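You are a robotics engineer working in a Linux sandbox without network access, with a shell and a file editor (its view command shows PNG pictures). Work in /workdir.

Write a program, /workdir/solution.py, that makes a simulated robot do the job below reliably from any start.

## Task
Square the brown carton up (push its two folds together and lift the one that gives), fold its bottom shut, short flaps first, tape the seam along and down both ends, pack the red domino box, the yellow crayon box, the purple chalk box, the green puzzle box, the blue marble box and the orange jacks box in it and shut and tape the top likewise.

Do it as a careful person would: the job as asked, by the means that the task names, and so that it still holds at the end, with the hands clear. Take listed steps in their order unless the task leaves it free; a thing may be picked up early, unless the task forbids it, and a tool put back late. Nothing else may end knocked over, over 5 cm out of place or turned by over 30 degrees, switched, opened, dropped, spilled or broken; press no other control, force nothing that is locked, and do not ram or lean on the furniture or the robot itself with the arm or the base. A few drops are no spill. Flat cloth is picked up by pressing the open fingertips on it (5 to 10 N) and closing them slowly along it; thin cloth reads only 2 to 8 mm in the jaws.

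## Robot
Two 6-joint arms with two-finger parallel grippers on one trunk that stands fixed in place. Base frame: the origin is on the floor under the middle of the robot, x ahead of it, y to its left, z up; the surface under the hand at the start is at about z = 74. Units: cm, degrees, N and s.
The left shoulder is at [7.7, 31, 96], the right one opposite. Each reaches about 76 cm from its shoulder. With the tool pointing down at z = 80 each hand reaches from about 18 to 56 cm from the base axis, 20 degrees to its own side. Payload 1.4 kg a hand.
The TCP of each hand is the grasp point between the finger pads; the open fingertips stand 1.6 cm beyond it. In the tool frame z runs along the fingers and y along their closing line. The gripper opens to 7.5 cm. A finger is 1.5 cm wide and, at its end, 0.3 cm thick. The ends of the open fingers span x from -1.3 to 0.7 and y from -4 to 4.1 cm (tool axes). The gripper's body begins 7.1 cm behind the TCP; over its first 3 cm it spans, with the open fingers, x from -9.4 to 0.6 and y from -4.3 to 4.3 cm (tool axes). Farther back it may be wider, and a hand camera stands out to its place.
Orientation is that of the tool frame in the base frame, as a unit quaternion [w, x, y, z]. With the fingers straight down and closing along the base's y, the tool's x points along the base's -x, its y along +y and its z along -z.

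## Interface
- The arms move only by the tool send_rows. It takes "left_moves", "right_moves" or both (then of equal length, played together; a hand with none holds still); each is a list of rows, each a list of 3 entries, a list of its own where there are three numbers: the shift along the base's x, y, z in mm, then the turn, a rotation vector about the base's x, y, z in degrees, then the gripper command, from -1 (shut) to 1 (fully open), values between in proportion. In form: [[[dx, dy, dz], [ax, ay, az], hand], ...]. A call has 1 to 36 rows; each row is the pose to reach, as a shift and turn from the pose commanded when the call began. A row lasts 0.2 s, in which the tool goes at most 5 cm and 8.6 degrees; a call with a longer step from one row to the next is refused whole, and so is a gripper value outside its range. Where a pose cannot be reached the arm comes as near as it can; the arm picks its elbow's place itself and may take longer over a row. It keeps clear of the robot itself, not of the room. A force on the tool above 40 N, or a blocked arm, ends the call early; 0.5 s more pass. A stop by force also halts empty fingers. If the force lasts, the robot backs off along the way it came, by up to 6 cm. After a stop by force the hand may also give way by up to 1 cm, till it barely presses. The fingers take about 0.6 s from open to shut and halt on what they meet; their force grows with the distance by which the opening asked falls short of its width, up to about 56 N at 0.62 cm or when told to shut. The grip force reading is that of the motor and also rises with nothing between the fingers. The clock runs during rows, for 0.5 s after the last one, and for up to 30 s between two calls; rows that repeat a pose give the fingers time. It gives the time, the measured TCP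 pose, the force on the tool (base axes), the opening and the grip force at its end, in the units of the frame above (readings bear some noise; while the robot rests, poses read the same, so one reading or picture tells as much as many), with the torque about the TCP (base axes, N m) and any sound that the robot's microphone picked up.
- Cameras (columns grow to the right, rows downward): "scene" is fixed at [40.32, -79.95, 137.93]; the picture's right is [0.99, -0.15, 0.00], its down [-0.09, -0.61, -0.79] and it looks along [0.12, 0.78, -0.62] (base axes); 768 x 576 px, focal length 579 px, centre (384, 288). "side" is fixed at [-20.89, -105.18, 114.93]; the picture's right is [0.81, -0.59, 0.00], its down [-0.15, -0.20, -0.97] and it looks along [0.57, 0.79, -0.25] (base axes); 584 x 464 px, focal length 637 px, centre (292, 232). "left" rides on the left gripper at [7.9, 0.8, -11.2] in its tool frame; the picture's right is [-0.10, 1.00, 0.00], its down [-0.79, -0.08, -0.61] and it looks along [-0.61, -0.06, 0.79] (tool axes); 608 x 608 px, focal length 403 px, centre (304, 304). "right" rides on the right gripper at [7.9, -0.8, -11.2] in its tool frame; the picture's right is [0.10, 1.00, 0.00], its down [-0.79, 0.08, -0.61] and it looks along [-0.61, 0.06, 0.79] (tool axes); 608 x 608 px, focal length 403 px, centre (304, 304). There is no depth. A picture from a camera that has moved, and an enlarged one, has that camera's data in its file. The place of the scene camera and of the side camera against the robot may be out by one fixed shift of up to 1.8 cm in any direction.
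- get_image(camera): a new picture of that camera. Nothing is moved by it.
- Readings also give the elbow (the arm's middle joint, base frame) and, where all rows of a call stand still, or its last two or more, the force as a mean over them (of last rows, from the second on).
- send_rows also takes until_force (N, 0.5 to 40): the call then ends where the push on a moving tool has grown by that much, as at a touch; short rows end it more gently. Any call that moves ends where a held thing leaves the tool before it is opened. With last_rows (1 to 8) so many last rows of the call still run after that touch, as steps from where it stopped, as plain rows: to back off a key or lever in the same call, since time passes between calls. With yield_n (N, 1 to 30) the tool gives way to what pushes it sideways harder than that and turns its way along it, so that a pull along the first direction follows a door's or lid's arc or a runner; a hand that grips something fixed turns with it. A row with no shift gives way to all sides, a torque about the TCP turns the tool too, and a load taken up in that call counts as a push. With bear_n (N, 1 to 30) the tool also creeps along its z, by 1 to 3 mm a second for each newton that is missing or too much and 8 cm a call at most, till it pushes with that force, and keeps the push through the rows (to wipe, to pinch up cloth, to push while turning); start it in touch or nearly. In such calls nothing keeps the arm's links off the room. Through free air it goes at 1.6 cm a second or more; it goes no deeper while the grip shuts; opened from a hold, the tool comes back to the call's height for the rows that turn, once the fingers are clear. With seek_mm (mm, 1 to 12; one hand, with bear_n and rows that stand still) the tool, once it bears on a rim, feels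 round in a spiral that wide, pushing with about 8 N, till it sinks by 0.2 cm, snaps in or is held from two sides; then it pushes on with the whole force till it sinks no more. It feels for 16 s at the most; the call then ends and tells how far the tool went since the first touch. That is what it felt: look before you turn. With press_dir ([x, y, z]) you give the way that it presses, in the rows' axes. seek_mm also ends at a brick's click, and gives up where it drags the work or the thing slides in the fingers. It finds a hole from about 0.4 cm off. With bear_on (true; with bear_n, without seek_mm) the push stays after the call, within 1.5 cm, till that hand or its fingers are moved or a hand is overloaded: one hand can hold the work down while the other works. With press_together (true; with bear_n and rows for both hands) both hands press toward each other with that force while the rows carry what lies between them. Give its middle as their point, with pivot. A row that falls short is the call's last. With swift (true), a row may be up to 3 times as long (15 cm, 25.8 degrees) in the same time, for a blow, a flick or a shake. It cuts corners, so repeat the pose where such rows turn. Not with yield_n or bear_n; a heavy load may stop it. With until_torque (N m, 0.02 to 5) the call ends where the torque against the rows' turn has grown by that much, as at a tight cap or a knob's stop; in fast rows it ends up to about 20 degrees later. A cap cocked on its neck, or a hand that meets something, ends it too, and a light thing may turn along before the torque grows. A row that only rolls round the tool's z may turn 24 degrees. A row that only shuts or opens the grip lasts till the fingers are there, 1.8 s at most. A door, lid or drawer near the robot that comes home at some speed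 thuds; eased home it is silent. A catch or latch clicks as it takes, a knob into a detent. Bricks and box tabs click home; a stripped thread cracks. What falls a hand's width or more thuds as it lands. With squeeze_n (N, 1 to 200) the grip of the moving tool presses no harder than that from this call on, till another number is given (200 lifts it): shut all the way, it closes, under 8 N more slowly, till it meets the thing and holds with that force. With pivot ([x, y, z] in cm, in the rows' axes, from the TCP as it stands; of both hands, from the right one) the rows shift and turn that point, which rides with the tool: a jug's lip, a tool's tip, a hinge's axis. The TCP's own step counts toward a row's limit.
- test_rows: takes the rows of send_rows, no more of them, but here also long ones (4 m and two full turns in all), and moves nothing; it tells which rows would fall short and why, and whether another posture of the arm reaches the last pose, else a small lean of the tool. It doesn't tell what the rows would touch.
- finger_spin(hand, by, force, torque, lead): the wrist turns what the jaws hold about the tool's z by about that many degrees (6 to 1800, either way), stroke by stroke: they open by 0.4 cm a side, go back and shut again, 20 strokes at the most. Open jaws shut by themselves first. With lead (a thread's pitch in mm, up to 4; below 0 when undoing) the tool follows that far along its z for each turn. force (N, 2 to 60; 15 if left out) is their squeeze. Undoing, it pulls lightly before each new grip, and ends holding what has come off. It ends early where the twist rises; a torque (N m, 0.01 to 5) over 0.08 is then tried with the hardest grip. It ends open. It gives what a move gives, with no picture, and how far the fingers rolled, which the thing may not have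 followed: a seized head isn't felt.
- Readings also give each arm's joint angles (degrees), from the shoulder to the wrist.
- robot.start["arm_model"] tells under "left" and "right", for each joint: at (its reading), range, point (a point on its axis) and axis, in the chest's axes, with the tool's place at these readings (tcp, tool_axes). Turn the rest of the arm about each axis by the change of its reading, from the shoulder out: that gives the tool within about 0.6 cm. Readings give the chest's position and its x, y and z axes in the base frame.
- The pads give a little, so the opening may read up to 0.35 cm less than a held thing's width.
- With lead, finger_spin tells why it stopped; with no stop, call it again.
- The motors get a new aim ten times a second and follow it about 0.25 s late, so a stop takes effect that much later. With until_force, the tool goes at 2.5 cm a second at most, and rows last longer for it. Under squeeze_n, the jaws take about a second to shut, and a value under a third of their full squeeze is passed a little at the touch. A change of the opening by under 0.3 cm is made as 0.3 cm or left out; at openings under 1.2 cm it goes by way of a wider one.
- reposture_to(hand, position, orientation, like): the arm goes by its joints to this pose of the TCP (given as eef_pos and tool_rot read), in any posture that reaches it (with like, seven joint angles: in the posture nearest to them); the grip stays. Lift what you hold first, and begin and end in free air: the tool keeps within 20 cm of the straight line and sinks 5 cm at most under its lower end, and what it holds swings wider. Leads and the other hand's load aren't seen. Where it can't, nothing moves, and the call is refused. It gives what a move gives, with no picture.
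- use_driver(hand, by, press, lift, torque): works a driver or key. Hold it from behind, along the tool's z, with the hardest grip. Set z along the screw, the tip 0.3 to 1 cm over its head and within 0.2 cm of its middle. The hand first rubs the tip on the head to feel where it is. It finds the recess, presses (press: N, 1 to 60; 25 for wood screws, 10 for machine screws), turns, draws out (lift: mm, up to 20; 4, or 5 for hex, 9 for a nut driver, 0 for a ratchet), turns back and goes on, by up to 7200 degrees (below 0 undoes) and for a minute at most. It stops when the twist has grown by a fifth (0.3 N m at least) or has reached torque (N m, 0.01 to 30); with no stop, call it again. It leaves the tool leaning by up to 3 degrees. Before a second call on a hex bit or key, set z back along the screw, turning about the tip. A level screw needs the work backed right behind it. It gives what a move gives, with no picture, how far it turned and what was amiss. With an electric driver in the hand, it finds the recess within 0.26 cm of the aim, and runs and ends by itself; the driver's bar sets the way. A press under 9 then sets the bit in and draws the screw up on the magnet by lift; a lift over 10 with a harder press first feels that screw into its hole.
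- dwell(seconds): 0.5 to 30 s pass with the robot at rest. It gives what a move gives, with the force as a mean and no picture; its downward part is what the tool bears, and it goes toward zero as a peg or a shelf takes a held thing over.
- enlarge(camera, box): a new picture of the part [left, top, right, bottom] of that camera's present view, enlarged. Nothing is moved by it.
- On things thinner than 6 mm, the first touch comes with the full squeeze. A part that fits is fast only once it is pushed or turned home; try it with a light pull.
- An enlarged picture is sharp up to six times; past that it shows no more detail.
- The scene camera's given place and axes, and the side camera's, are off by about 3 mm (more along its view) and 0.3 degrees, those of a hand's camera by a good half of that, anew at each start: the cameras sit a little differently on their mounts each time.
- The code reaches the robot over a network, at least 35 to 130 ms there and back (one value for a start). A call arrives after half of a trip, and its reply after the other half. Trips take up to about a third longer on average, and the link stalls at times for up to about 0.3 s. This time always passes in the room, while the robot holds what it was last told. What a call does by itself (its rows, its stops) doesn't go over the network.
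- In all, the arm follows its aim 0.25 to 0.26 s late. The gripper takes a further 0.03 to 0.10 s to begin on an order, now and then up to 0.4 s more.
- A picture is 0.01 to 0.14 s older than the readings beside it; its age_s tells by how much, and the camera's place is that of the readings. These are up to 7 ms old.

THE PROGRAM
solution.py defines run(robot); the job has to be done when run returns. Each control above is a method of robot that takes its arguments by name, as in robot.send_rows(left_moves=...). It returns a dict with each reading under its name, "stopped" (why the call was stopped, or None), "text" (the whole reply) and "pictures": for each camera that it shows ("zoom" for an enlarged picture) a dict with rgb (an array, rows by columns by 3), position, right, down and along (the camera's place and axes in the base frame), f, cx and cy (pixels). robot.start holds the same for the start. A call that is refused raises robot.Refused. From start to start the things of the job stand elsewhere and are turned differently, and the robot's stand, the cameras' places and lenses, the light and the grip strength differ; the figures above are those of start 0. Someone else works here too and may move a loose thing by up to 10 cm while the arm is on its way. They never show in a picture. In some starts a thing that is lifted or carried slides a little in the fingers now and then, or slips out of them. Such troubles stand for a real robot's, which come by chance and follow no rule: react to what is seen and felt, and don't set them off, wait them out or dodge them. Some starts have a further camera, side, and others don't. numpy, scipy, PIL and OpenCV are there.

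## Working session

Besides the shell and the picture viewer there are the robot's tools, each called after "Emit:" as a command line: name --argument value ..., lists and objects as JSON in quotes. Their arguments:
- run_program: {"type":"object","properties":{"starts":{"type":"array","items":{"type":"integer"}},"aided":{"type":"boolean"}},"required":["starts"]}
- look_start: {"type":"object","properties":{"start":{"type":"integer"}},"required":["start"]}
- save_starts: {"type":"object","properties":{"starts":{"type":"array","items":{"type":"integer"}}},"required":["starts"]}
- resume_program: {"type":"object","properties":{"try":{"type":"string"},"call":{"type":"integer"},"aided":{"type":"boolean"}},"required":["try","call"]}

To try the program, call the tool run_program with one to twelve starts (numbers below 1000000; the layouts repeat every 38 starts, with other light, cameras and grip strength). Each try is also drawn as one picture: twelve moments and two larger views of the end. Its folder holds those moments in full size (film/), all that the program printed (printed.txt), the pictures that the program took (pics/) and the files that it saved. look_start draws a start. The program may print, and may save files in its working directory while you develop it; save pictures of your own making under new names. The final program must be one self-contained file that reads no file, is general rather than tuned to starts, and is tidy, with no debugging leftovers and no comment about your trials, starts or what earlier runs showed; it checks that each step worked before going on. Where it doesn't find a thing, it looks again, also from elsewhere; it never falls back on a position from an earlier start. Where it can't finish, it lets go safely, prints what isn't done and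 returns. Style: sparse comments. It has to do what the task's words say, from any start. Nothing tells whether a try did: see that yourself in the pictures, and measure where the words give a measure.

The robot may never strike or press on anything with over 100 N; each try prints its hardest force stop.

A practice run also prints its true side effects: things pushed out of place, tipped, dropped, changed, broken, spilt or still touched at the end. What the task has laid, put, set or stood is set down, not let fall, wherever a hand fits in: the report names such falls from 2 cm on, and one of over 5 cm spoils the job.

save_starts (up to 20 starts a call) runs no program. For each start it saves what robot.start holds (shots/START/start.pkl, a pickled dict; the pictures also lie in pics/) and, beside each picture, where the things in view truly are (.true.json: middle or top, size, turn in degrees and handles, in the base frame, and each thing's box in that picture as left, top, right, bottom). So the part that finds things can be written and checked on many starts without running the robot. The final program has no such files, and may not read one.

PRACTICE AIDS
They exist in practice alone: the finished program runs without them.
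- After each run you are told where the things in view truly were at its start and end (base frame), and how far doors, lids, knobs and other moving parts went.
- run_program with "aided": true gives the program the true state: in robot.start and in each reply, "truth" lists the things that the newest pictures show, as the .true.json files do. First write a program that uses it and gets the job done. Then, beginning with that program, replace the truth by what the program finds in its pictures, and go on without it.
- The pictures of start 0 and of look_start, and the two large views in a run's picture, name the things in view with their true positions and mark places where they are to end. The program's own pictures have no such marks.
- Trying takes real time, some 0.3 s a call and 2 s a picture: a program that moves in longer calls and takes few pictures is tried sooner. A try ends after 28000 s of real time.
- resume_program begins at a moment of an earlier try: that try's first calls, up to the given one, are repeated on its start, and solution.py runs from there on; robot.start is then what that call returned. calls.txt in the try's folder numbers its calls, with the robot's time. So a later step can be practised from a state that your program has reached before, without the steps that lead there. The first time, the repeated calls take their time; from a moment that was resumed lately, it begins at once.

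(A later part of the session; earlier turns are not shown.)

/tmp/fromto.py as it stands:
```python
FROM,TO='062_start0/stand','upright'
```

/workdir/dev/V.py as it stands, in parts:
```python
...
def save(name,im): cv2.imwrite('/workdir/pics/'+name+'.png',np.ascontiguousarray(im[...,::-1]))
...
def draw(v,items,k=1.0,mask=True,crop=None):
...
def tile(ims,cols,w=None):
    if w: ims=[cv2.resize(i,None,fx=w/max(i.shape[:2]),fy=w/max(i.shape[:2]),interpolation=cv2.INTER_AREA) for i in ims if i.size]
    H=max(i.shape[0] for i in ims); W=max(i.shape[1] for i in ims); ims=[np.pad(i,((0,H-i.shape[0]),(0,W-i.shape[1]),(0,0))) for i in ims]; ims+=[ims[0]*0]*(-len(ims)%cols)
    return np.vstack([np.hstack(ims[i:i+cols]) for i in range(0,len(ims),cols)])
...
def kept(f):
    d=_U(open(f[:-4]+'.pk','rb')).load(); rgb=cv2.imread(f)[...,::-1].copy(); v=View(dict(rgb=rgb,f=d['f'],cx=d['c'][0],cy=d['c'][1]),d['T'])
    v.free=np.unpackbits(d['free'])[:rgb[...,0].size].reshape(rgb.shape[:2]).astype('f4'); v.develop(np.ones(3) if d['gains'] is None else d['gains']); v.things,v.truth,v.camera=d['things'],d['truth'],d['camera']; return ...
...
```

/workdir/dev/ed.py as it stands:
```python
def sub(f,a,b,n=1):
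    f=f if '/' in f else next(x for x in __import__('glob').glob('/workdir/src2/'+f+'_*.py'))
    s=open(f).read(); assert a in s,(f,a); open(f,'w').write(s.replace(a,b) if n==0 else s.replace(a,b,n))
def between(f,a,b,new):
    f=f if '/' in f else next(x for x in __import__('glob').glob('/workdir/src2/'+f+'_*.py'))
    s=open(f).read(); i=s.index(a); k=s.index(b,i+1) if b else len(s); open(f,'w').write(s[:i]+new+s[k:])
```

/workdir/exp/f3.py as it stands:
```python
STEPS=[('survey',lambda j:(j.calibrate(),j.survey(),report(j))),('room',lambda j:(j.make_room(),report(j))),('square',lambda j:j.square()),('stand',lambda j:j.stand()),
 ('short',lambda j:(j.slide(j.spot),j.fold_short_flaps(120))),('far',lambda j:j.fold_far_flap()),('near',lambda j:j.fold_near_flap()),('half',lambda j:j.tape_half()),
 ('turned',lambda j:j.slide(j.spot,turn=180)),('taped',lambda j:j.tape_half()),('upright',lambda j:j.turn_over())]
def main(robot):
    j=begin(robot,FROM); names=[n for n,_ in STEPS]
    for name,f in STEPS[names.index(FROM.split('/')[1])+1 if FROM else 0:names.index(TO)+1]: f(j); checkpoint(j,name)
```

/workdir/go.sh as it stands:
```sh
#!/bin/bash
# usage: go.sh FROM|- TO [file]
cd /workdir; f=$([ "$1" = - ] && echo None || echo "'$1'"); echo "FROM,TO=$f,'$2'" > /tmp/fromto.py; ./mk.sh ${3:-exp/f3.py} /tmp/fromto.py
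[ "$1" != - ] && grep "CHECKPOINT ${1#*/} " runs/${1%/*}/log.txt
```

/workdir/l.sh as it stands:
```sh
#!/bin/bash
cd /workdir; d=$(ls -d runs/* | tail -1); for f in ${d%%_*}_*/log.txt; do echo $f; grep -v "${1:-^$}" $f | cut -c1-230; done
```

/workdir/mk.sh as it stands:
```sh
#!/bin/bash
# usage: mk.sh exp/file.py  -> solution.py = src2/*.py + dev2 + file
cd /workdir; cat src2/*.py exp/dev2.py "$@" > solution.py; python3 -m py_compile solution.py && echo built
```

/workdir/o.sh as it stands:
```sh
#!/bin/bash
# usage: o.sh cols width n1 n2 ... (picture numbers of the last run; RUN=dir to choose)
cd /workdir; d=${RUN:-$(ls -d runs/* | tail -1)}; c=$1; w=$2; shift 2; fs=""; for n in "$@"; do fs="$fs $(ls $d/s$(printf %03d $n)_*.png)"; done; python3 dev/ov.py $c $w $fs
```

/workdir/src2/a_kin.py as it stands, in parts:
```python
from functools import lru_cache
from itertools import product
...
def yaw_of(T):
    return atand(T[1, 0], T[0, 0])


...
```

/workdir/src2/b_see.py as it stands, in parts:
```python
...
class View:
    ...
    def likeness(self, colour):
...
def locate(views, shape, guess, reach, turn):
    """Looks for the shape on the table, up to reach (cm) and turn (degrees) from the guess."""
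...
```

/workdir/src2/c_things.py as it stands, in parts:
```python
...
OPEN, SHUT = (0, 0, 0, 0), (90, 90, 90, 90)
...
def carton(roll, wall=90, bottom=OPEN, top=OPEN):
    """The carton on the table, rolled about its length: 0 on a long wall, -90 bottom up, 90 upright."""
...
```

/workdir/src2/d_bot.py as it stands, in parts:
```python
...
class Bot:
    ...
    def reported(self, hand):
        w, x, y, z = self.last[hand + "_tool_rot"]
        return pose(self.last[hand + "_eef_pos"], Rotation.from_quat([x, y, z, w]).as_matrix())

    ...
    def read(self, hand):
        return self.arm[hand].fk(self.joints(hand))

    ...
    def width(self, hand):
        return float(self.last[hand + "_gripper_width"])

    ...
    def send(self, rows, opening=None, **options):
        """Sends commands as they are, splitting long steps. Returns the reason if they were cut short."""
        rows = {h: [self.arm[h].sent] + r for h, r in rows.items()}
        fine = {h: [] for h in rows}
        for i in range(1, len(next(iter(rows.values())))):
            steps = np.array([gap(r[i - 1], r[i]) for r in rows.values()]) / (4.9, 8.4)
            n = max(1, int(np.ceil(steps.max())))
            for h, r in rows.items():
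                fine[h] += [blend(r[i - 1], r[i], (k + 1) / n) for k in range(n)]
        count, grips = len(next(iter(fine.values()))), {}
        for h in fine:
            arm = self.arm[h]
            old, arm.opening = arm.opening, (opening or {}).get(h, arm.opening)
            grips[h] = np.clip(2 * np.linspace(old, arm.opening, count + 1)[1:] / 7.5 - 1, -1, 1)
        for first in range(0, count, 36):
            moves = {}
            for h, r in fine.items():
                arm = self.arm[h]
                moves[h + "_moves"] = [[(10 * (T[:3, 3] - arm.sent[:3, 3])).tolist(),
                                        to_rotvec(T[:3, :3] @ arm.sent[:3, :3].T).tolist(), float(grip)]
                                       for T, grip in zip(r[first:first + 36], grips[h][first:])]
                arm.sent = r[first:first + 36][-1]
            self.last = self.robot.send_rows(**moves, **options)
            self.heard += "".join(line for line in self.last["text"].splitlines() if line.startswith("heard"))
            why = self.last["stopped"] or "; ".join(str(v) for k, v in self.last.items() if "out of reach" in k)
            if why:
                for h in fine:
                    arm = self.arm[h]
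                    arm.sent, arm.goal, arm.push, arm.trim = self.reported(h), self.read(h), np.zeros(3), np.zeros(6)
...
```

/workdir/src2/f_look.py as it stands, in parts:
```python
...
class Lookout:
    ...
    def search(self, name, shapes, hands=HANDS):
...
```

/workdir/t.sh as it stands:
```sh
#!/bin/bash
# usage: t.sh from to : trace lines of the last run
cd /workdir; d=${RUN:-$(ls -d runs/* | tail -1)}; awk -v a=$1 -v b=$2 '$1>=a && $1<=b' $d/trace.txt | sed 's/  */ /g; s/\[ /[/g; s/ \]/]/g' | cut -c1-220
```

```bash
cd /workdir; ./t.sh 211 250; grep -n "bot.move(\*\*both(pinch, 51" solution.py
```

```text
212 fold_short_flaps:1798>jaws:741 l [50.8 -12.1 100.8] e[0.1 0.1 0.6] r1 w4.99 r [23. -34.1 99.7] e[-0.3 0.5 -0.9] r1 w4.99
213 approach:1335>travel:795 l [43.1 2.2 96.2] e[0.1 0. 0.1] r0 w4.99
214 approach:1335>travel:795 r [43. -27.7 95.] e[-0.2 0.1 -1.1] r1 w4.99
220 fold_short_flaps:1800>settle:734 r [43.3 -27.6 95.8] e[0.1 0.2 -0.3] r1 w4.99
221 fold_short_flaps:1800>settle:734 r [43.3 -27.6 95.9] e[0.1 0.2 -0.2] r1 w4.99
222 fold_short_flaps:1800>settle:734 l [43.1 2.2 96.3] e[0.1 -0. 0.2] r1 w4.99 r [43.4 -27.8 95.9] e[0.2 0. -0.2] r0 w4.99
223 main:2069>fold_short_flaps:1801 l [43.1 -1.1 95.8] e[0. 0.2 -0.3] r0 w4.99 r [43.2 -24.4 96.5] e[-0.1 -0.1 0.4] r1 w4.99
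224 main:2069>fold_short_flaps:1804 l [43.2 -2.4 96.2] e[0.2 0.1 0.1] r1 w4.99 p[0. -2. -0.] r [43.3 -23.4 96.6] e[0.1 -0.3 0.5] r2 w4.99 p[-0. 2. -0.]
225 main:2069>fold_short_flaps:1804 l [43.3 -3.9 95.9] e[0.2 0.2 0.2] r1 w4.99 p[0. -2. -1.] r [43.2 -22.1 95.7] e[-0. -0.6 -0.] r1 w4.99 p[-0. 2. -1.]
226 main:2069>fold_short_flaps:1804 l [43.3 -5.6 94.8] e[0.2 -0.1 -0.] r1 w4.99 p[0. -3. -2.] r [43.5 -20.8 94.8] e[0.3 -0.7 -0.] r1 w4.99 p[-0. 3. -2.]
227 main:2069>fold_short_flaps:1804 l [43.2 -6.5 93.7] e[0.1 0.1 0.] r1 w4.99 p[0. -2. -4.] r [43.5 -19.7 93.7] e[0.3 -0.7 0.1] r1 w4.99 p[-0. 2. -4.]
228 main:2069>fold_short_flaps:1804 l [43.2 -7.3 91.9] e[0.1 0. -0.3] r0 w4.97 p[0. -1. -5.] r [43.5 -19. 92.5] e[0.3 -0.7 0.3] r1 w4.99 p[-0. 1. -5.]
229 main:2069>fold_short_flaps:1804 l [43.2 -7.5 90.] e[0.1 0.2 -0.6] r0 w4.99 p[-0. 0. -5.] r [43.5 -18.7 91.4] e[0.4 -0.7 0.7] r2 w4.99 p[0. -0. -5.]
230 main:2069>fold_short_flaps:1804 l [43. -6.8 88.] e[-0.1 0.7 -1.] r2 w4.99 p[-0. 2. -5.] r [43.6 -18.8 89.8] e[0.4 -0.7 0.8] r2 w4.99 p[0. -2. -5.]
231 main:2069>fold_short_flaps:1804 l [42.8 -6. 86.8] e[-0.3 1.1 -1.1] r3 w4.99 p[-0. 3. -5.] r [43.8 -19.4 88.8] e[0.7 -0.9 0.9] r2 w4.99 p[0. -3. -5.]
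232 main:2069>fold_short_flaps:1807 l [43.2 -6.5 93.2] e[0.1 0.1 -0.5] r1 w4.99 r [43.4 -19.2 93.3] e[0.3 -0.2 -0.4] r1 w4.99
233 main:2069>fold_short_flaps:1808 l [43.1 -4.5 98.8] e[0.1 0. -0.3] r0 w4.99 r [43.1 -21.1 98.6] e[-0.1 -0.1 -0.5] r1 w4.99
239 fold_far_flap:1829>jaws:741 l [43. -4.4 98.8] e[-0. 0.2 -0.4] r1 w5.98 r [43.1 -21.1 98.8] e[-0.1 -0.1 -0.3] r1 w5.98
240 main:2069>fold_far_flap:1830 l [50.2 -6.1 100.6] e[0.1 0.2 -0.2] r0 w5.98 r [50.2 -18.4 101.7] e[-0.3 -0.4 0.9] r1 w5.98
241 fold_far_flap:1831>settle:734 l [50.2 -6.2 100.6] e[0.1 0.2 -0.2] r0 w5.98 r [50.4 -18.1 100.9] e[-0.1 -0.1 0.1] r0 w5.98
242 fold_far_flap:1831>settle:734 l [50.2 -6.3 101.2] e[0.1 0.1 0.4] r0 w5.98
243 fold_far_flap:1831>settle:734 l [50.1 -6.5 100.4] e[-0. -0.1 -0.4] r1 w5.98
244 main:2069>fold_far_flap:1832 l [50.4 -6.5 95.6] e[0.1 -0.2 0.1] r0 w5.98 r [51.5 -17.9 96.3] e[0.8 0. 0.9] r1 w5.98
245 main:2069>fold_far_flap:1833 l [50.2 -6.6 91.8] e[-0.1 -0.2 -0.1] r1 w5.98 r [51.6 -17.9 93.4] e[0.9 0. 1.5] r2 w5.98
246 fold_far_flap:1834>settle:734 l [50.4 -6.5 91.8] e[0. -0.2 -0.1] r0 w5.98 r [51.5 -17.8 92.4] e[0.8 0.1 0.4] r2 w5.98
247 main:2069>fold_far_flap:1835 l [51. -6.5 91.7] e[0.6 -0.2 0.3] r2 w1.54 r [51.6 -17.8 92.1] e[0.7 0.1 0.6] r2 w1.52
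248 fold_far_flap:1836>jaws:741 l [50.8 -6.5 91.7] e[0.4 -0.1 0.2] r1 w0.57 r [51.3 -17.8 91.9] e[0.4 0.1 0.5] r1 w0.51
249 main:2069>fold_far_flap:1838 l [49.6 -6. 91.5] e[0. 0. 0.] r0 w0.26 r [50.8 -17.6 91.6] e[0. 0. 0.] r0 w0.31
1838:        bot.move(**both(pinch, 51, 0.8), push=each(-2.5 * Z), turn=3)
```

View /workdir/runs/063_start0/film.png

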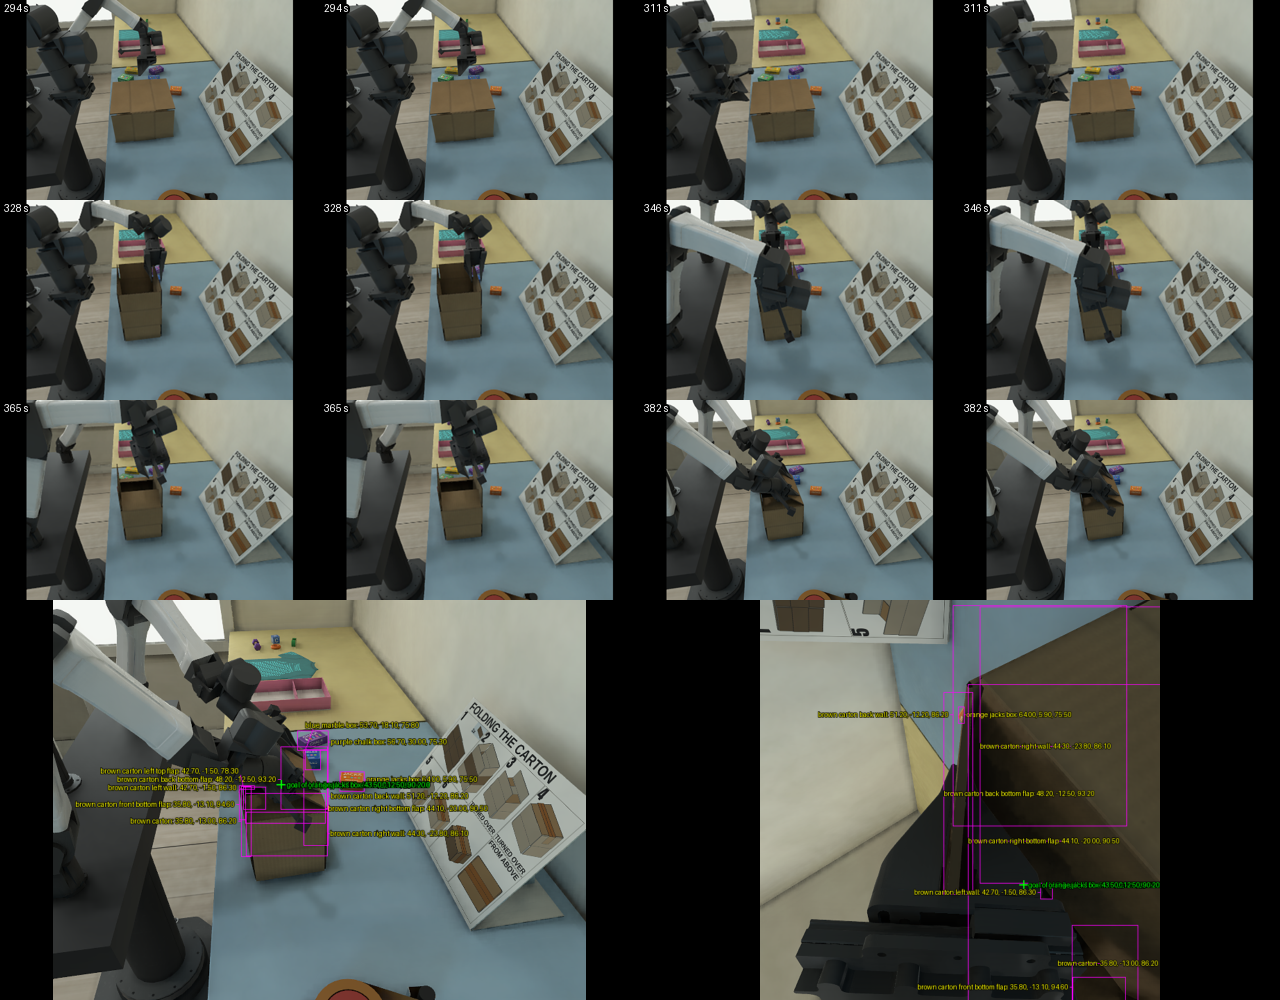

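```bash
cd /workdir; cat > /tmp/e.py <<'E'
exec(open('/workdir/dev/ed.py').read())
sub('d','''            if why:
                for h in fine:
                    arm = self.arm[h]
                    arm.sent, arm.goal, arm.push, arm.trim = self.reported(h), self.read(h), np.zeros(3), np.zeros(6)
                return why
''','''            if why:
                for h in fine:
                    self.arm[h].sent = self.reported(h)
                # a pinched flap that turns on its crease is reported as lost, though the jaws still have it
                lost = re.search(r"row (\\d+) \\((\\w+) hand\\).*left the tool", why)
                if lost and not self.arm[lost[2]].weight and self.width(lost[2]) > 0.1:
                    return self.send({h: r[min(first + int(lost[1]), count - 1):] for h, r in fine.items()}, **options)
                for h in fine:
                    self.arm[h].goal, self.arm[h].push, self.arm[h].trim = self.read(h), np.zeros(3), np.zeros(6)
                return why
''')
sub('a','from functools','import re\nfrom functools')
E
python3 /tmp/e.py; ./go.sh 063_start0/short upright
```

```text
built
CHECKPOINT short call 238 t 361.3 real 51
```

Emit:
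resume_program --try "063_start0" --call 238 --aided true

```text
start 0: the program ran to its end; ended at 417 s after 34 calls; force stops 0; side effects: post carton back bottom is still touched; picture: runs/064_start0/film.png
truly, at the start (base frame, cm): brown carton middle [49.4, -17.4, 74.2], turned -98.0 degrees; red domino box middle [37.5, 9.6, 75.7], turned -49.0 degrees; brown carton inside top [45.4, -16.8, 81.8], turned -98.0 degrees; yellow crayon box middle [51.6, 4.5, 75.1], turned -126.0 degrees; purple chalk box middle [56.7, 30.0, 75.3], turned 27.0 degrees; green puzzle box middle [37.5, 21.0, 75.8], turned -34.0 degrees; blue marble box middle [53.7, 18.2, 75.8], turned -5.0 degrees; orange jacks box middle [64.0, 5.9, 75.5], turned -16.0 degrees; brown carton left bottom flap middle [41.9, -12.7, 74.8], turned to 0.0 degrees (shut 90.0, open 0.0); brown carton front bottom flap middle [41.1, -16.2, 74.2], turned to 0.0 degrees (shut 90.0, open 0.0); brown carton left wall middle [49.9, -13.9, 74.8], turned to 2.0 degrees (shut 90.0, open 0.0); brown carton back bottom flap middle [38.9, -31.0, 75.1], turned to 0.0 degrees (shut 90.0, open 0.0); brown carton right bottom flap middle [38.8, -34.5, 74.4], turned to -0.0 degrees (shut 90.0, open 0.0); brown carton back wall middle [47.2, -32.2, 75.1], turned to 178.0 degrees (shut 90.0, open 0.0); brown carton left top flap middle [57.8, -15.0, 74.8], turned to 0.0 degrees (shut 90.0, open 0.0); pink gift tray middle [50.0, 62.8, 76.5], turned -90.0 degrees
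truly, at the end (base frame, cm): brown carton middle [34.3, -11.9, 86.1], turned -88.0 degrees; red domino box middle [37.5, 9.6, 75.7], turned -49.0 degrees; brown carton inside top [41.9, -11.7, 90.1], turned -88.0 degrees; yellow crayon box middle [42.1, 32.0, 75.1], turned 162.0 degrees; purple chalk box middle [56.7, 30.0, 75.3], turned 27.0 degrees; green puzzle box middle [37.5, 21.0, 75.8], turned -34.0 degrees; blue marble box middle [53.7, 18.1, 75.8], turned -5.0 degrees; orange jacks box middle [64.0, 5.9, 75.5], turned -16.0 degrees; brown carton back bottom flap middle [45.8, -11.4, 90.7], turned to 90.3 degrees (shut 90.0, open 0.0); brown carton right bottom flap middle [42.2, -19.0, 90.3], turned to 90.0 degrees (shut 90.0, open 0.0); brown carton back wall middle [49.6, -11.3, 86.1], turned to 89.7 degrees (shut 90.0, open 0.0); brown carton right wall middle [42.4, -22.8, 86.1], turned to 90.3 degrees (shut 90.0, open 0.0); brown carton left bottom flap middle [41.7, -4.3, 90.3], turned to 90.0 degrees (shut 90.0, open 0.0); brown carton front bottom flap middle [34.2, -11.9, 94.5], turned to -1.4 degrees (shut 90.0, open 0.0); brown carton back top flap middle [49.6, -11.3, 77.8], turned to 0.2 degrees (shut 90.0, open 0.0); brown carton left wall middle [41.6, -0.4, 86.1], turned to 90.3 degrees (shut 90.0, open 0.0)
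truly, parts that move: brown carton left bottom flap turns from 90 (shut) to 0 (open) degrees: 0 at the start, 0 to 133.5 on the way, 90 at the end; brown carton front bottom flap turns from 90 (shut) to 0 (open) degrees: 0 at the start, -1.5 to 0 on the way, -1.4 at the end; brown carton left wall turns from 90 (shut) to 0 (open) degrees: 2 at the start, 2 to 90.5 on the way, 90.3 at the end; brown carton back bottom flap turns from 90 (shut) to 0 (open) degrees: 0 at the start, 0 to 90.3 on the way, 90.3 at the end; brown carton right bottom flap turns from 90 (shut) to 0 (open) degrees: -0 at the start, -0 to 117.5 on the way, 90 at the end; brown carton back wall turns from 90 (shut) to 0 (open) degrees: 178 at the start, 89.5 to 178 on the way, 89.7 at the end; brown carton left top flap turns from 90 (shut) to 0 (open) degrees: 0 at the start, 0 to 0 on the way, 0 at the end; brown carton right wall turns from 90 (shut) to 0 (open) degrees: 89.5 at the start, 88.1 to 90.5 on the way, 90.3 at the end
```

```bash
cd /workdir; ./l.sh
```

```text
runs/064_start0/log.txt
  !! FAIL fold_far_flap:1864>see_carton:1054 the carton is not to be seen as it should be
ABORT Failure('the carton is not to be seen as it should be') [('main', 2075), ('<lambda>', 2071), ('fold_far_flap', 1864), ('_seen', 2017), ('see_carton', 1054), ('expect', 41)]
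  TRUE abort [34.3, -11.9, 86.1] yaw -88.0 tilt 90 wall 90.3 bbf=90 lbf=90 rbf=90
```

```bash
cd /workdir; ./t.sh 249 275; ls runs/064*/ | grep png; cat src2/b_see.py | sed -n 95,215p; cat dev/ov.py
```

```text
249 main:2075>fold_far_flap:1845 l [50. -6.1 91.9] e[-0. 0.2 0.7] r1 w2.0 r [50.7 -17.9 91.4] e[0.3 0. 0.2] r0 w0.31 p[-0. -0. -5.]
250 main:2075>fold_far_flap:1846 l [46.2 -4.1 93.8] e[-0.1 -0.1 -0.3] r0 w2.0 r [50.6 -18. 91.4] e[0.2 0. 0.2] r0 w0.31 p[-0. -0. -5.]
251 fold_far_flap:1847>settle:740 l [46.1 -4.2 94.] e[-0.2 -0.1 -0.1] r0 w2.0 r [50.6 -18. 91.4] e[0.2 0. 0.2] r0 w0.31 p[-0. -0. -5.]
252 fold_far_flap:1848>jaws:747 l [46.2 -4.2 94.1] e[-0.1 -0.1 -0.] r0 w0.31 r [50.6 -18. 91.4] e[0.2 -0. 0.2] r0 w0.31 p[-0. -0. -5.]
253 main:2075>fold_far_flap:1850 l [46. -4.2 93.8] e[-0.3 -0.1 -0.3] r1 w0.31 p[-0. -0. -6.] r [50.7 -17.9 91.5] e[0.3 0.1 0.4] r1 w0.31
254 fold_far_flap:1851>jaws:747 l [46. -4.2 93.8] e[-0.3 -0.1 -0.3] r1 w0.31 p[-0. -0. -6.] r [50.9 -17.9 91.9] e[0.5 0. 0.8] r2 w2.0
255 main:2075>fold_far_flap:1852 l [46. -4.2 93.8] e[-0.3 -0.1 -0.3] r1 w0.31 p[-0. -0. -6.] r [44.3 -23.5 97.] e[0.3 0. 0.5] r1 w2.0
256 main:2075>fold_far_flap:1853 l [44.8 -4.3 91.8] e[-0.5 -0.1 -0.4] r1 w0.31 p[-0. -0. -7.]
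257 fold_far_flap:1854>jaws:747 l [44.8 -4.2 91.8] e[-0.5 -0.1 -0.4] r1 w0.31 p[-0. -0. -7.] r [44.2 -23.5 96.8] e[0.2 0. 0.3] r1 w0.02
258 main:2075>fold_far_flap:1855 l [44.8 -4.2 91.8] e[-0.5 -0.1 -0.4] r1 w0.31 p[-0. -0. -7.] r [46.3 -14.1 96.1] e[-0.5 -0.4 -0.] r0 w0.02
259 fold_far_flap:1856>settle:740 l [44.8 -4.2 91.8] e[-0.5 -0.1 -0.4] r1 w0.31 p[-0. -0. -7.] r [46.7 -13.8 96.1] e[-0.1 0. 0.] r0 w0.02
260 main:2075>fold_far_flap:1857 l [44.8 -4.2 91.7] e[-0.4 -0.1 -0.4] r1 w0.31 p[-0. -0. -7.] r [46.5 -13.6 92.8] e[0.8 0.2 0.3] r1 w0.02
261 main:2075>fold_far_flap:1858 l [44.9 -4.2 92.] e[-0.4 -0.1 -0.2] r1 w0.31 r [46.3 -13.8 92.4] e[0.6 0.1 -0.1] r0 w0.0 p[-1. -0. -13.]
262 main:2075>fold_far_flap:1859 l [45. -4. 92.6] e[-0.3 0.1 -0.7] r1 w2.97 r [45.9 -13.8 92.] e[0.1 0. -0.6] r1 w0.0 p[-1. -0. -13.]
263 main:2075>fold_far_flap:1860 l [43.6 0.6 93.3] e[-0.2 -0. -0.3] r0 w2.97 r [45.3 -13.8 91.5] e[-0.4 0.1 -1.1] r2 w0.0 p[-1. -0. -13.]
264 main:2075>fold_far_flap:1861 r [45.7 -13.9 91.2] e[0.3 -0.1 0.2] r1 w0.0 p[-0. -0. -17.]
265 main:2075>fold_far_flap:1862 l [43.7 0.7 101.5] e[-0.1 0. -0.] r1 w2.97 r [45.7 -13.9 91.2] e[0.3 -0.1 0.2] r1 w0.0 p[-0. -0. -17.]
film.png
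s052_see_carton_scene.png
s053_see_carton_left.png
s054_see_carton_right.png
s055_see_carton_scene.png
s056_abort_snap.png
        rgb = self.sample(self.rgb, pixels)[self.sample(self.free, pixels) > 0.99] + 0.01
        tint = np.log(rgb / rgb[:, 1:2])[(rgb[:, 2] > rgb[:, 0]) & (rgb[:, 1] > np.maximum(rgb[:, 0], 0.25))]
        if len(tint) < 100:
            return None
        middle = np.median(tint, 0)
        for radius in (0.15, 0.08, 0.05):
            off = np.linalg.norm(tint - middle, axis=1)
            middle = tint[off <= max(radius, np.percentile(off, 20))].mean(0)
        return np.exp(vec(-0.2, 0, 0.08) - middle)

    def develop(self, gains):
        self.rgb = np.clip(self.rgb * np.asarray(gains, np.float32), 0, 1)
        self.lab, self.hsv = (cv2.cvtColor(self.rgb, code) for code in (cv2.COLOR_RGB2Lab, cv2.COLOR_RGB2HSV))
        self.maps = {}

    def project(self, pts, T=None):
        d = apply(inv(self.T if T is None else T), pts)
        return self.centre + self.f * d[..., :2] / np.maximum(d[..., 2:], 0.5)

    def on_level(self, pixels, z):
        d = (np.asarray(pixels, float) - self.centre) / self.f
        d = np.concatenate([d, np.ones(d.shape[:-1] + (1,))], -1) @ self.T[:3, :3].T
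        return self.T[:3, 3] + d * (z - self.T[2, 3]) / np.minimum(d[..., 2:], -1e-3)

    def cover(self, pts, radius):
        """Marks what a convex body hides: the hull of balls about these points."""
        pts = pts[apply(inv(self.T), pts)[:, 2] > 1.0]
        if len(pts):
            ring = radius * np.array([(cosd(a), sind(a), 0) for a in range(0, 360, 45)]) @ self.T[:3, :3].T
            pixels = self.project(pts[:, None] + ring).reshape(-1, 2)
            cv2.fillConvexPoly(self.free, cv2.convexHull(np.clip(pixels, -2e4, 2e4).astype(np.int32)), 0)

    def likeness(self, colour):
        if colour not in self.maps:
            h, s, v = cv2.split(self.hsv)
            if colour == "black":
                like = (0.22 - v) / 0.08
            else:
                hue, spread, low, high = COLOURS[colour]
                like = np.minimum.reduce([(spread - np.abs(wrap(h - hue))) / 5, (s - low) / 0.08, (high - s) / 0.08,
                                          (v - 0.08) / 0.06])
            self.maps[colour] = np.clip(like + 0.5, 0, 1).astype(np.float32)
        return self.maps[colour]

    def sample(self, image, pixels):
        uv = np.clip(pixels - 0.5, -9, 9999).astype(np.float32).reshape(-1, pixels.shape[-2], 2)
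        out = np.concatenate([cv2.remap(image, part, None, cv2.INTER_LINEAR)
                              for part in np.array_split(uv, len(uv) // 30000 + 1)])
        return out.reshape(pixels.shape[:-1] + image.shape[2:])

    def agreement(self, shape, T, shifts, blur):
        """For each shift of the shape: how well its edges, taken that coarsely, match, and what share shows."""
        p, _, across, outline, colours = shape.seen_from(apply(inv(T), self.T[:3, 3]))
        inner, outer = (self.project(apply(T, p + s * blur * across) + shifts[:, None]) for s in (-1, 1))
        free = self.sample(self.free, inner) * self.sample(self.free, outer)
        step = ((self.sample(self.lab, inner) - self.sample(self.lab, outer)) ** 2).sum(-1)
        score = 0.6 * (step / (step + 50) - 0.5)
        for colour in set(colours[outline]):
            k, like = outline & (colours == colour), self.likeness(colour)
            within = self.sample(like, inner[:, k])
            score[:, k] += within * (1 - self.sample(like, outer[:, k])) + 0.5 * within - 0.6
        return (score * free).sum(1) / len(p), free.mean(1)

    def edges(self, shape, T, reach):
        """Pairs the shape's edge points with the picture's edges, up to reach (cm) away from them."""
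        p, along, across, outline, colours = shape.seen_from(apply(inv(T), self.T[:3, 3]))
        at = self.project(apply(T, p))
        way = self.project(apply(T, p + 0.1 * along)) - at
        way /= np.linalg.norm(way, axis=1, keepdims=True) + 1e-9
        normal = way[:, ::-1] * (1, -1)
        normal *= np.sign(((self.project(apply(T, p + 0.1 * across)) - at) * normal).sum(1))[:, None]
        span = np.maximum(2.0, reach * self.f / np.linalg.norm(apply(T, p) - self.T[:3, 3], axis=1))[:, None]
        half = int(min(span.max(), 40)) + 2
        t = np.arange(-half, half + 1.0)
        line = at[:, None] + t[:, None] * normal[:, None]
        profile = sum(self.sample(self.lab, line + k * way[:, None]) for k in (-2, 0, 2)) / 3
        slope = np.linalg.norm(np.gradient(profile, axis=1), axis=2)
        peak = (slope > np.roll(slope, 1, 1)) & (slope >= np.roll(slope, -1, 1)) & (np.abs(t) <= span)
        merit = np.where(peak, slope / (slope + 3) * np.exp(-1.5 * (t / span) ** 2), 0)
        for colour in set(colours[outline]):
            k = outline & (colours == colour)
            own = self.sample(self.likeness(colour), line[k]) * profile[k, :, 0]
            merit[k] *= np.where(np.roll(own, 2, 1) > np.roll(own, -2, 1) + 1, 1, 0.25)
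        i, k = np.arange(len(p)), np.clip(merit.argmax(1), 1, 2 * half - 1)
        a, b, c = slope[i, k - 1], slope[i, k], slope[i, k + 1]
        found = at + (t[k] + np.clip((a - c) / (2 * (a - 2 * b + c) - 1e-9), -0.5, 0.5))[:, None] * normal
        clear = (self.sample(self.free, at) > 0.99) & (self.sample(self.free, found) > 0.99)
        good = clear & (merit[i, k] > 0) & (b > 1.0)
        return p[good], found[good], normal[good], int(clear.sum())


def robust_fit(residuals, x, scale, prior=None):
    """Gauss-Newton steps that give little heed to far outliers."""
    for _ in range(4):
        r = residuals(x)
        J = np.column_stack([(residuals(x + d) - r) / 1e-3 for d in 1e-3 * np.eye(len(x))])
        w = 1 / (1 + (r / scale) ** 2) ** 2
        H, g = J.T @ (J * w[:, None]) + 1e-3 * np.eye(len(x)), J.T @ (w * r)
        if prior is not None:
            H, g = H + np.diag(prior ** -2.0), g + x * prior ** -2.0
        x = x - np.linalg.solve(H, g)
    return x, H


def slid(T, x):
    """The pose after a slide over the table: along x, along y, and a turn about its own origin."""
    return pose(T[:3, 3] + (x[0], x[1], 0), rot(Z, x[2]) @ T[:3, :3])


class Sighting:
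    """A pose of a shape, with the number of its edge points in sight, the share that fits and its doubt in cm."""

    def __init__(self, views, shape, T, reaches=(0.8, 0.5, 0.3, 0.2), move=slid, doubt=(3.0, 3.0, 30.0)):
        x = np.zeros(len(doubt))
        for reach in reaches:
            pairs = [(v, *v.edges(shape, move(T, x), reach)) for v in views]
            scales = [np.linalg.norm(v.T[:3, 3] - T[:3, 3]) / v.f for v in views]

            def misses(x):
                U = move(T, x)
                return np.concatenate([((v.project(apply(U, p)) - at) * n).sum(1) * scale
# usage: ov.py cols width files... : overlays of the believed things
exec(open('/workdir/dev/V.py').read())
ims=[]
for f in sys.argv[3:]:
    if os.path.exists(f[:-4]+'.pk'):
        v=kept(f); im=draw(v,[t for k,t in v.things.items() if k!='sign'],1.0)
    else: im=cv2.imread(f)[...,::-1].copy()
    im=cv2.resize(im,None,fx=int(sys.argv[2])/im.shape[1],fy=int(sys.argv[2])/im.shape[1],interpolation=cv2.INTER_AREA)
    cv2.putText(im,os.path.basename(f)[:-4],(3,13),0,.42,(255,255,0),1,cv2.LINE_AA); ims.append(im)
save('a',tile(ims,int(sys.argv[1])))
```

```bash
cd /workdir; sed -n 215,283p src2/b_see.py; sed -n 8,70p src2/b_see.py; ./o.sh 2 600 52 53 54 55
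```

```text
                return np.concatenate([((v.project(apply(U, p)) - at) * n).sum(1) * scale
                                       for (v, p, at, n, _), scale in zip(pairs, scales)])

            x, H = robust_fit(misses, x, reach / 2, np.array(doubt) * 8)
        self.shape, self.T, self.count = shape, move(T, x), sum(pair[4] for pair in pairs)
        self.share = (np.abs(misses(x)) < 0.2).sum() / max(self.count, 1)
        self.doubt = 0.4 * np.sqrt(np.diag(np.linalg.inv(H))[:2].sum())
        scores = np.array([v.agreement(shape, self.T, np.zeros((1, 3)), 0.35) for v in views])[..., 0]
        self.score = scores[:, 0].sum() / max(scores[:, 1].sum(), 0.3)
        self.merit = self.score + self.share
        self.sure = self.count >= 40 and self.share > 0.55 and self.score > 0.25 and self.doubt < 0.3


def locate(views, shape, guess, reach, turn):
    """Looks for the shape on the table, up to reach (cm) and turn (degrees) from the guess."""
    radius = np.linalg.norm(shape.corners[:, :2], axis=1).max()
    step, poses = float(np.clip(reach / 3, 0.5, min(2.0, radius / 4))), [guess]
    while True:
        pace = np.degrees(1.3 * step / radius)
        grid = step * np.arange(-int(reach / step + 0.5), int(reach / step + 0.5) + 1)
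        shifts = np.array([(x, y, 0) for x in grid for y in grid])
        ranked = []
        for T in poses:
            for yaw in pace * np.arange(-int(turn / pace + 0.5), int(turn / pace + 0.5) + 1):
                U = slid(T, (0, 0, yaw))
                score = sum(v.agreement(shape, U, shifts, 0.8 * step)[0] for v in views)
                ranked.append((score.max(), shifted(U, shifts[score.argmax()])))
        ranked.sort(key=lambda r: -r[0])
        poses = []
        for score, T in ranked:
            apart = all(gap(T, U)[0] > 1.5 * step or gap(T, U)[1] > 2.5 * pace for U in poses)
            if apart and len(poses) < 3 and score >= ranked[0][0] - 0.3 * abs(ranked[0][0]):
                poses.append(T)
        if step <= 0.7:
            return max((Sighting(views, shape, T) for T in poses), key=lambda s: s.merit)
        step, reach, turn = step / 2, step, pace


def from_above(view, colour, height=0.0):
    """For each cell of a level over the table: whether the view shows it, and how much it is of the colour."""
    pixels = view.project(CELLS + height * Z)
    free = view.sample(view.free, pixels)
    return free, free * view.sample(view.likeness(colour), pixels)


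def spots(view, colour, height, size, count):
    """Where patches of a colour, about that many cm across, lie at a height over the table."""
    heat = ndimage.gaussian_filter(from_above(view, colour, height)[1], 0.7 * size)
    peaks = np.argwhere((heat == ndimage.maximum_filter(heat, int(2 * size))) & (heat > 0.15))
    return [CELLS[i, j] for i, j in sorted(peaks, key=lambda p: -heat[p[0], p[1]])[:count]]


class Tabletop:
    """The outline of the table, from the views that show its colour."""

    def __init__(self, views):
        seen, blue = np.sum([from_above(v, "table") for v in views], 0)
        solid = ndimage.binary_opening((blue > 0.7 * seen) & (seen > 0.9), iterations=3)
        labels, count = ndimage.label(solid)
        sizes = np.bincount(labels.ravel())
        keep = solid & (sizes[labels] > 0.15 * sizes[1:].max(initial=0))
        if not keep.any():
            raise Failure("the table is not to be seen")
        self.outline = Prism(cv2.convexHull(CELLS[keep][:, :2].astype(np.float32))[:, 0], -1e3, 1e3, "table")
        self.bare = blue > 0.5 * seen

    def inset(self, pts):
        """How far inside the table's edge the outermost of the points lies."""
        return -self.outline.outside(np.asarray(pts, float)).max()
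           "blue": (217, 12, 0.45, 1.1), "orange": (24, 8, 0.47, 1.1), "tape": (33, 8, 0.52, 1.1),
           "white": (0, 999, -1, 0.13)}
CELLS = np.stack(np.meshgrid(np.arange(10, 95, 0.5), np.arange(-95, 75, 0.5), [TABLE], indexing="ij"), -1)[:, :, 0]


class Prism:
    """An upright convex prism in the frame T."""

    def __init__(self, outline, low, high, colour, T=np.eye(4)):
        flat, n = np.asarray(outline, float), len(outline)
        side = np.roll(flat, -1, 0) - flat
        normals = np.vstack([np.column_stack([side[:, 1], -side[:, 0], np.zeros(n)]), -Z, Z])
        self.normals = normals / np.linalg.norm(normals, axis=1, keepdims=True) @ T[:3, :3].T
        self.corners = apply(T, np.vstack([np.column_stack([flat, np.full(n, z)]) for z in (low, high)]))
        self.limits = (self.corners @ self.normals.T).max(0)
        self.colour = colour
        self.edges = [e for i in range(n) for e in
                      ((i, (i + 1) % n, i, n), (n + i, n + (i + 1) % n, i, n + 1), (i, n + i, i, (i - 1) % n))]

    def outside(self, pts):
        return (pts @ self.normals.T - self.limits).max(-1)

    def hides(self, pts, eye):
        room, rate = self.limits - 0.02 - pts @ self.normals.T, (eye - pts) @ self.normals.T
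        t = room / np.where(np.abs(rate) < 1e-9, 1e-9, rate)
        return np.where(rate < 0, t, 0).max(1, initial=0) < np.where(rate >= 0, t, 1).min(1, initial=1)


def block(xs, ys, zs, colour, T=np.eye(4)):
    (a, b), (c, d) = sorted(xs), sorted(ys)
    return Prism([(a, c), (b, c), (b, d), (a, d)], *sorted(zs), colour, T)


def disc(centre, radius, zs, colour):
    return Prism([(centre[0] + radius * cosd(a), centre[1] + radius * sind(a)) for a in range(0, 360, 15)],
                 *zs, colour)


class Shape:
    """A thing made of prisms, with points strewn along its edges."""

    def __init__(self, parts, spacing):
        self.parts, rows, colours = parts, [], []
        for part in parts:
            for i, j, f, g in part.edges:
                a, b = part.corners[i], part.corners[j]
                n = int(np.linalg.norm(b - a) / spacing + 0.5)
                rows += [(a + (b - a) * (k + 0.5) / n, unit(b - a), part.normals[f], part.normals[g])
                         for k in range(n)]
                colours += [part.colour] * n
        rows = np.array(rows)
        p, n1, n2 = rows[:, 0], rows[:, 2], rows[:, 3]
        buried = [np.min([part.outside(p + 0.07 * d) for part in parts], 0) < 0 for d in (n1 - n2, n2 - n1)]
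        keep = ~(buried[0] | buried[1])
        self.rows, self.colours = rows[keep], np.array(colours)[keep]
        self.corners = np.vstack([part.corners for part in parts])

    def hides(self, pts, eye):
        return np.any([part.hides(pts, eye) for part in self.parts], 0)

    def seen_from(self, eye):
        """The edge points in sight, the way across each edge, whether it is on the outline, and its colour."""
        p, along, n1, n2 = self.rows.transpose(1, 0, 2)
```

View /workdir/pics/a.png

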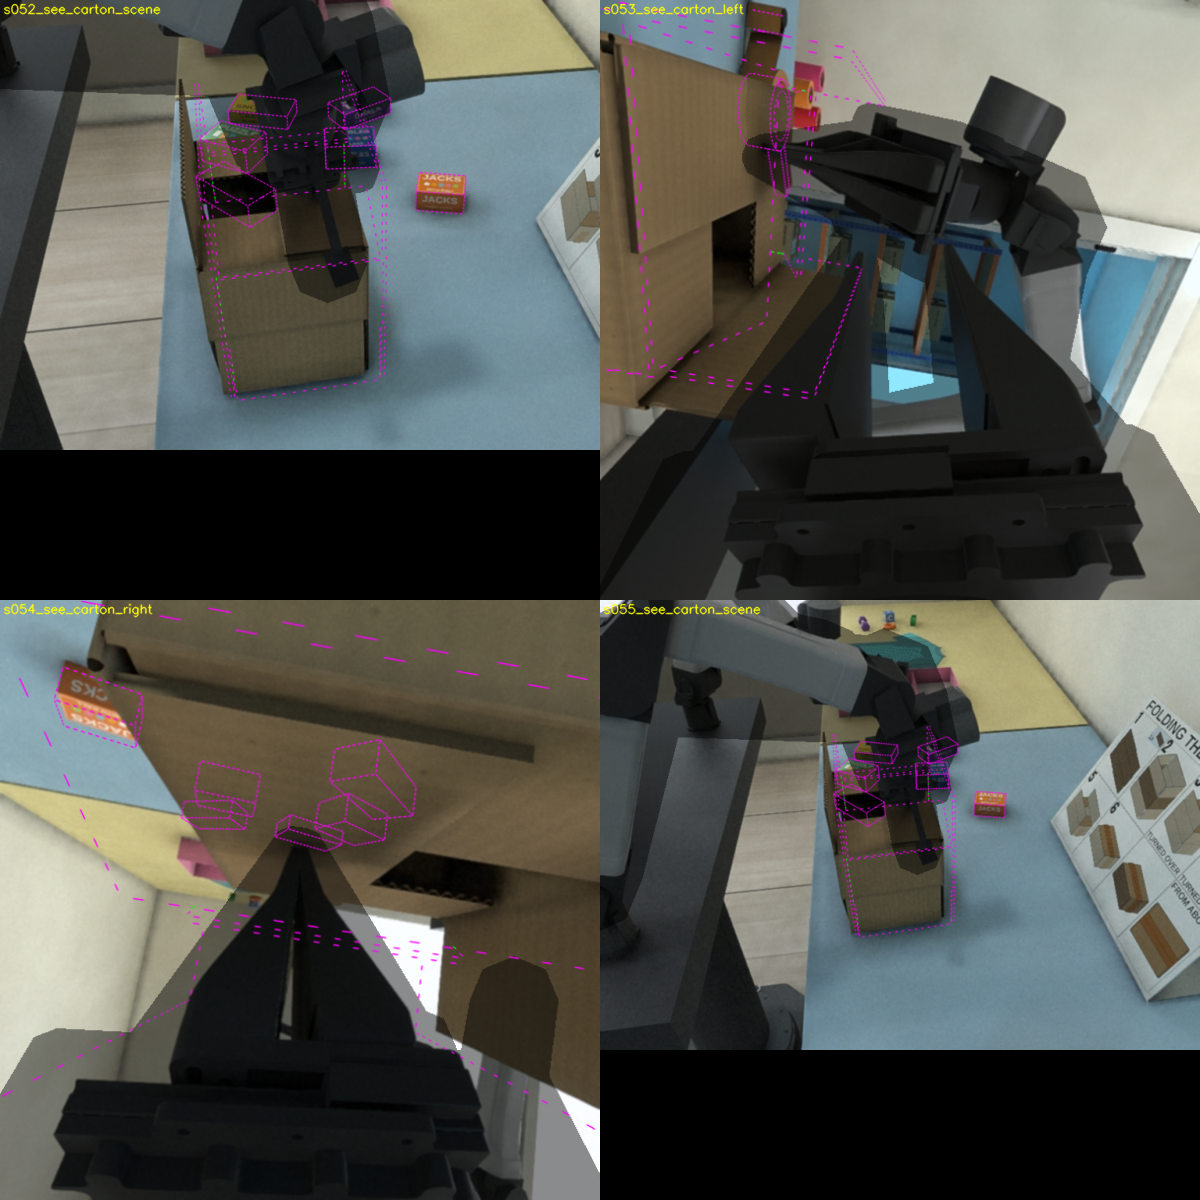

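```bash
cd /workdir; sed -n 30,60p dev/V.py; sed -n 70,80p src2/b_see.py; sed -n 5,8p src2/b_see.py; cat > /tmp/r.py <<'E'
exec(open('/workdir/dev/V.py').read())
vs=[kept(f) for f in sorted(glob.glob('/workdir/runs/064*/s05[2-4]*.png'))]
sh=carton(-90,90,(0,90,90,90),OPEN); G=vs[0].things['carton'][1]; ims=[]
for sel in ([0],[1],[2],[0,1,2]):
    s=locate([vs[i] for i in sel],sh,G,2,5); print(sel,s.T[:2,3],yaw_of(s.T),s.count,s.share,s.score,s.doubt)
    if sel==[0]: ims.append(draw(vs[0],[(sh,s.T)],1.3,crop=20))
v=vs[0]; ims.append((np.dstack([v.likeness('card')]*3)*255).astype('u1'))
save('a',tile(ims,2))
E
python3 /tmp/r.py
```

```text
    if crop:
        P=np.vstack(allp); lo=np.maximum(P.min(0)-crop,0).astype(int); hi=np.maximum((P.max(0)+crop).astype(int),lo+5); im=im[lo[1]:hi[1],lo[0]:hi[0]]
    return im
def tile(ims,cols,w=None):
    if w: ims=[cv2.resize(i,None,fx=w/max(i.shape[:2]),fy=w/max(i.shape[:2]),interpolation=cv2.INTER_AREA) for i in ims if i.size]
    H=max(i.shape[0] for i in ims); W=max(i.shape[1] for i in ims); ims=[np.pad(i,((0,H-i.shape[0]),(0,W-i.shape[1]),(0,0))) for i in ims]; ims+=[ims[0]*0]*(-len(ims)%cols)
    return np.vstack([np.hstack(ims[i:i+cols]) for i in range(0,len(ims),cols)])
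def calibrated(s):
    b=startbot(s); a,b.scene_error,b.G=pickle.load(open(f'/tmp/cal{s}.pkl','rb'))
    for h in a: b.arm[h].offset,b.arm[h].shift,b.arm[h].mount=a[h]
    return b
def jsonview(b,f,h,w=7.5):
    p=json.load(open(f[:-4]+'.json')); p['rgb']=cv2.imread(f)[...,::-1].copy()
    if h in HANDS:
        st=b.robot.start; b.last=st; M=inv(b.reported(h))@camera_pose(st['pictures'][h]); T=camera_pose(p)@inv(M); x,y,z,ww=Rotation.from_matrix(T[:3,:3]).as_quat()
        b.last={**st,h+'_eef_pos':T[:3,3],h+'_tool_rot':[ww,x,y,z],h+'_gripper_width':w}
    return b.view(h,picture=p)
def fitted(s):
    b=startbot(s); v=b.view('scene',picture=b.last['pictures']['scene']); v.T=pickle.load(open('/tmp/scenefits.pkl','rb'))[s]; return b,v
class _U(pickle.Unpickler):
    def persistent_load(self, k): return None if k=='robot' else globals().get(k) or globals()['Lookout']
def kept(f):
    d=_U(open(f[:-4]+'.pk','rb')).load(); rgb=cv2.imread(f)[...,::-1].copy(); v=View(dict(rgb=rgb,f=d['f'],cx=d['c'][0],cy=d['c'][1]),d['T'])
    v.free=np.unpackbits(d['free'])[:rgb[...,0].size].reshape(rgb.shape[:2]).astype('f4'); v.develop(np.ones(3) if d['gains'] is None else d['gains']); v.things,v.truth,v.camera=d['things'],d['truth'],d['camera']; return v
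def ck(name): return _U(open('/workdir/runs/'+name+'.ck','rb')).load()[2]
        p, along, n1, n2 = self.rows.transpose(1, 0, 2)
        a, b = ((eye - p) * n1).sum(1) > 0, ((eye - p) * n2).sum(1) > 0
        across = np.cross(along, eye - p)
        across /= np.linalg.norm(across, axis=1, keepdims=True) + 1e-9
        across *= np.sign((across * (n1 + n2)).sum(1))[:, None]
        keep = np.where((n1 * n2).sum(1) > 0.9, a ^ b, a | b)
        keep[keep] = ~self.hides(p[keep], eye)
        p, along, across = p[keep], along[keep], across[keep]
        return p, along, across, ~self.hides(p + 0.12 * across, eye), self.colours[keep]

    def clearance(self, pts):
# hue and its half range in degrees, least and most saturation
COLOURS = {"card": (37, 10, 0.25, 0.57), "table": (201, 14, 0.12, 0.38), "red": (1, 11, 0.38, 1.1),
           "yellow": (51, 9, 0.54, 1.1), "purple": (264, 24, 0.3, 1.1), "green": (133, 28, 0.3, 1.1),
           "blue": (217, 12, 0.45, 1.1), "orange": (24, 8, 0.47, 1.1), "tape": (33, 8, 0.52, 1.1),
[0] [ 41.5  -11.23] -85.64447169426901 254 0.6377952755905512 0.05119746 0.12983294839300685
[1] [ 42.47 -10.92] -87.21212018168198 160 0.74375 0.43326235 0.07705180792071847
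[2] [ 41.57 -10.8 ] -87.67190879433254 129 0.5348837209302325 0.43766877 0.09816832698492867
[0, 1, 2] [ 41.9  -11.37] -87.79829559406572 534 0.5299625468164794 0.23912483 0.05678063988999774
```

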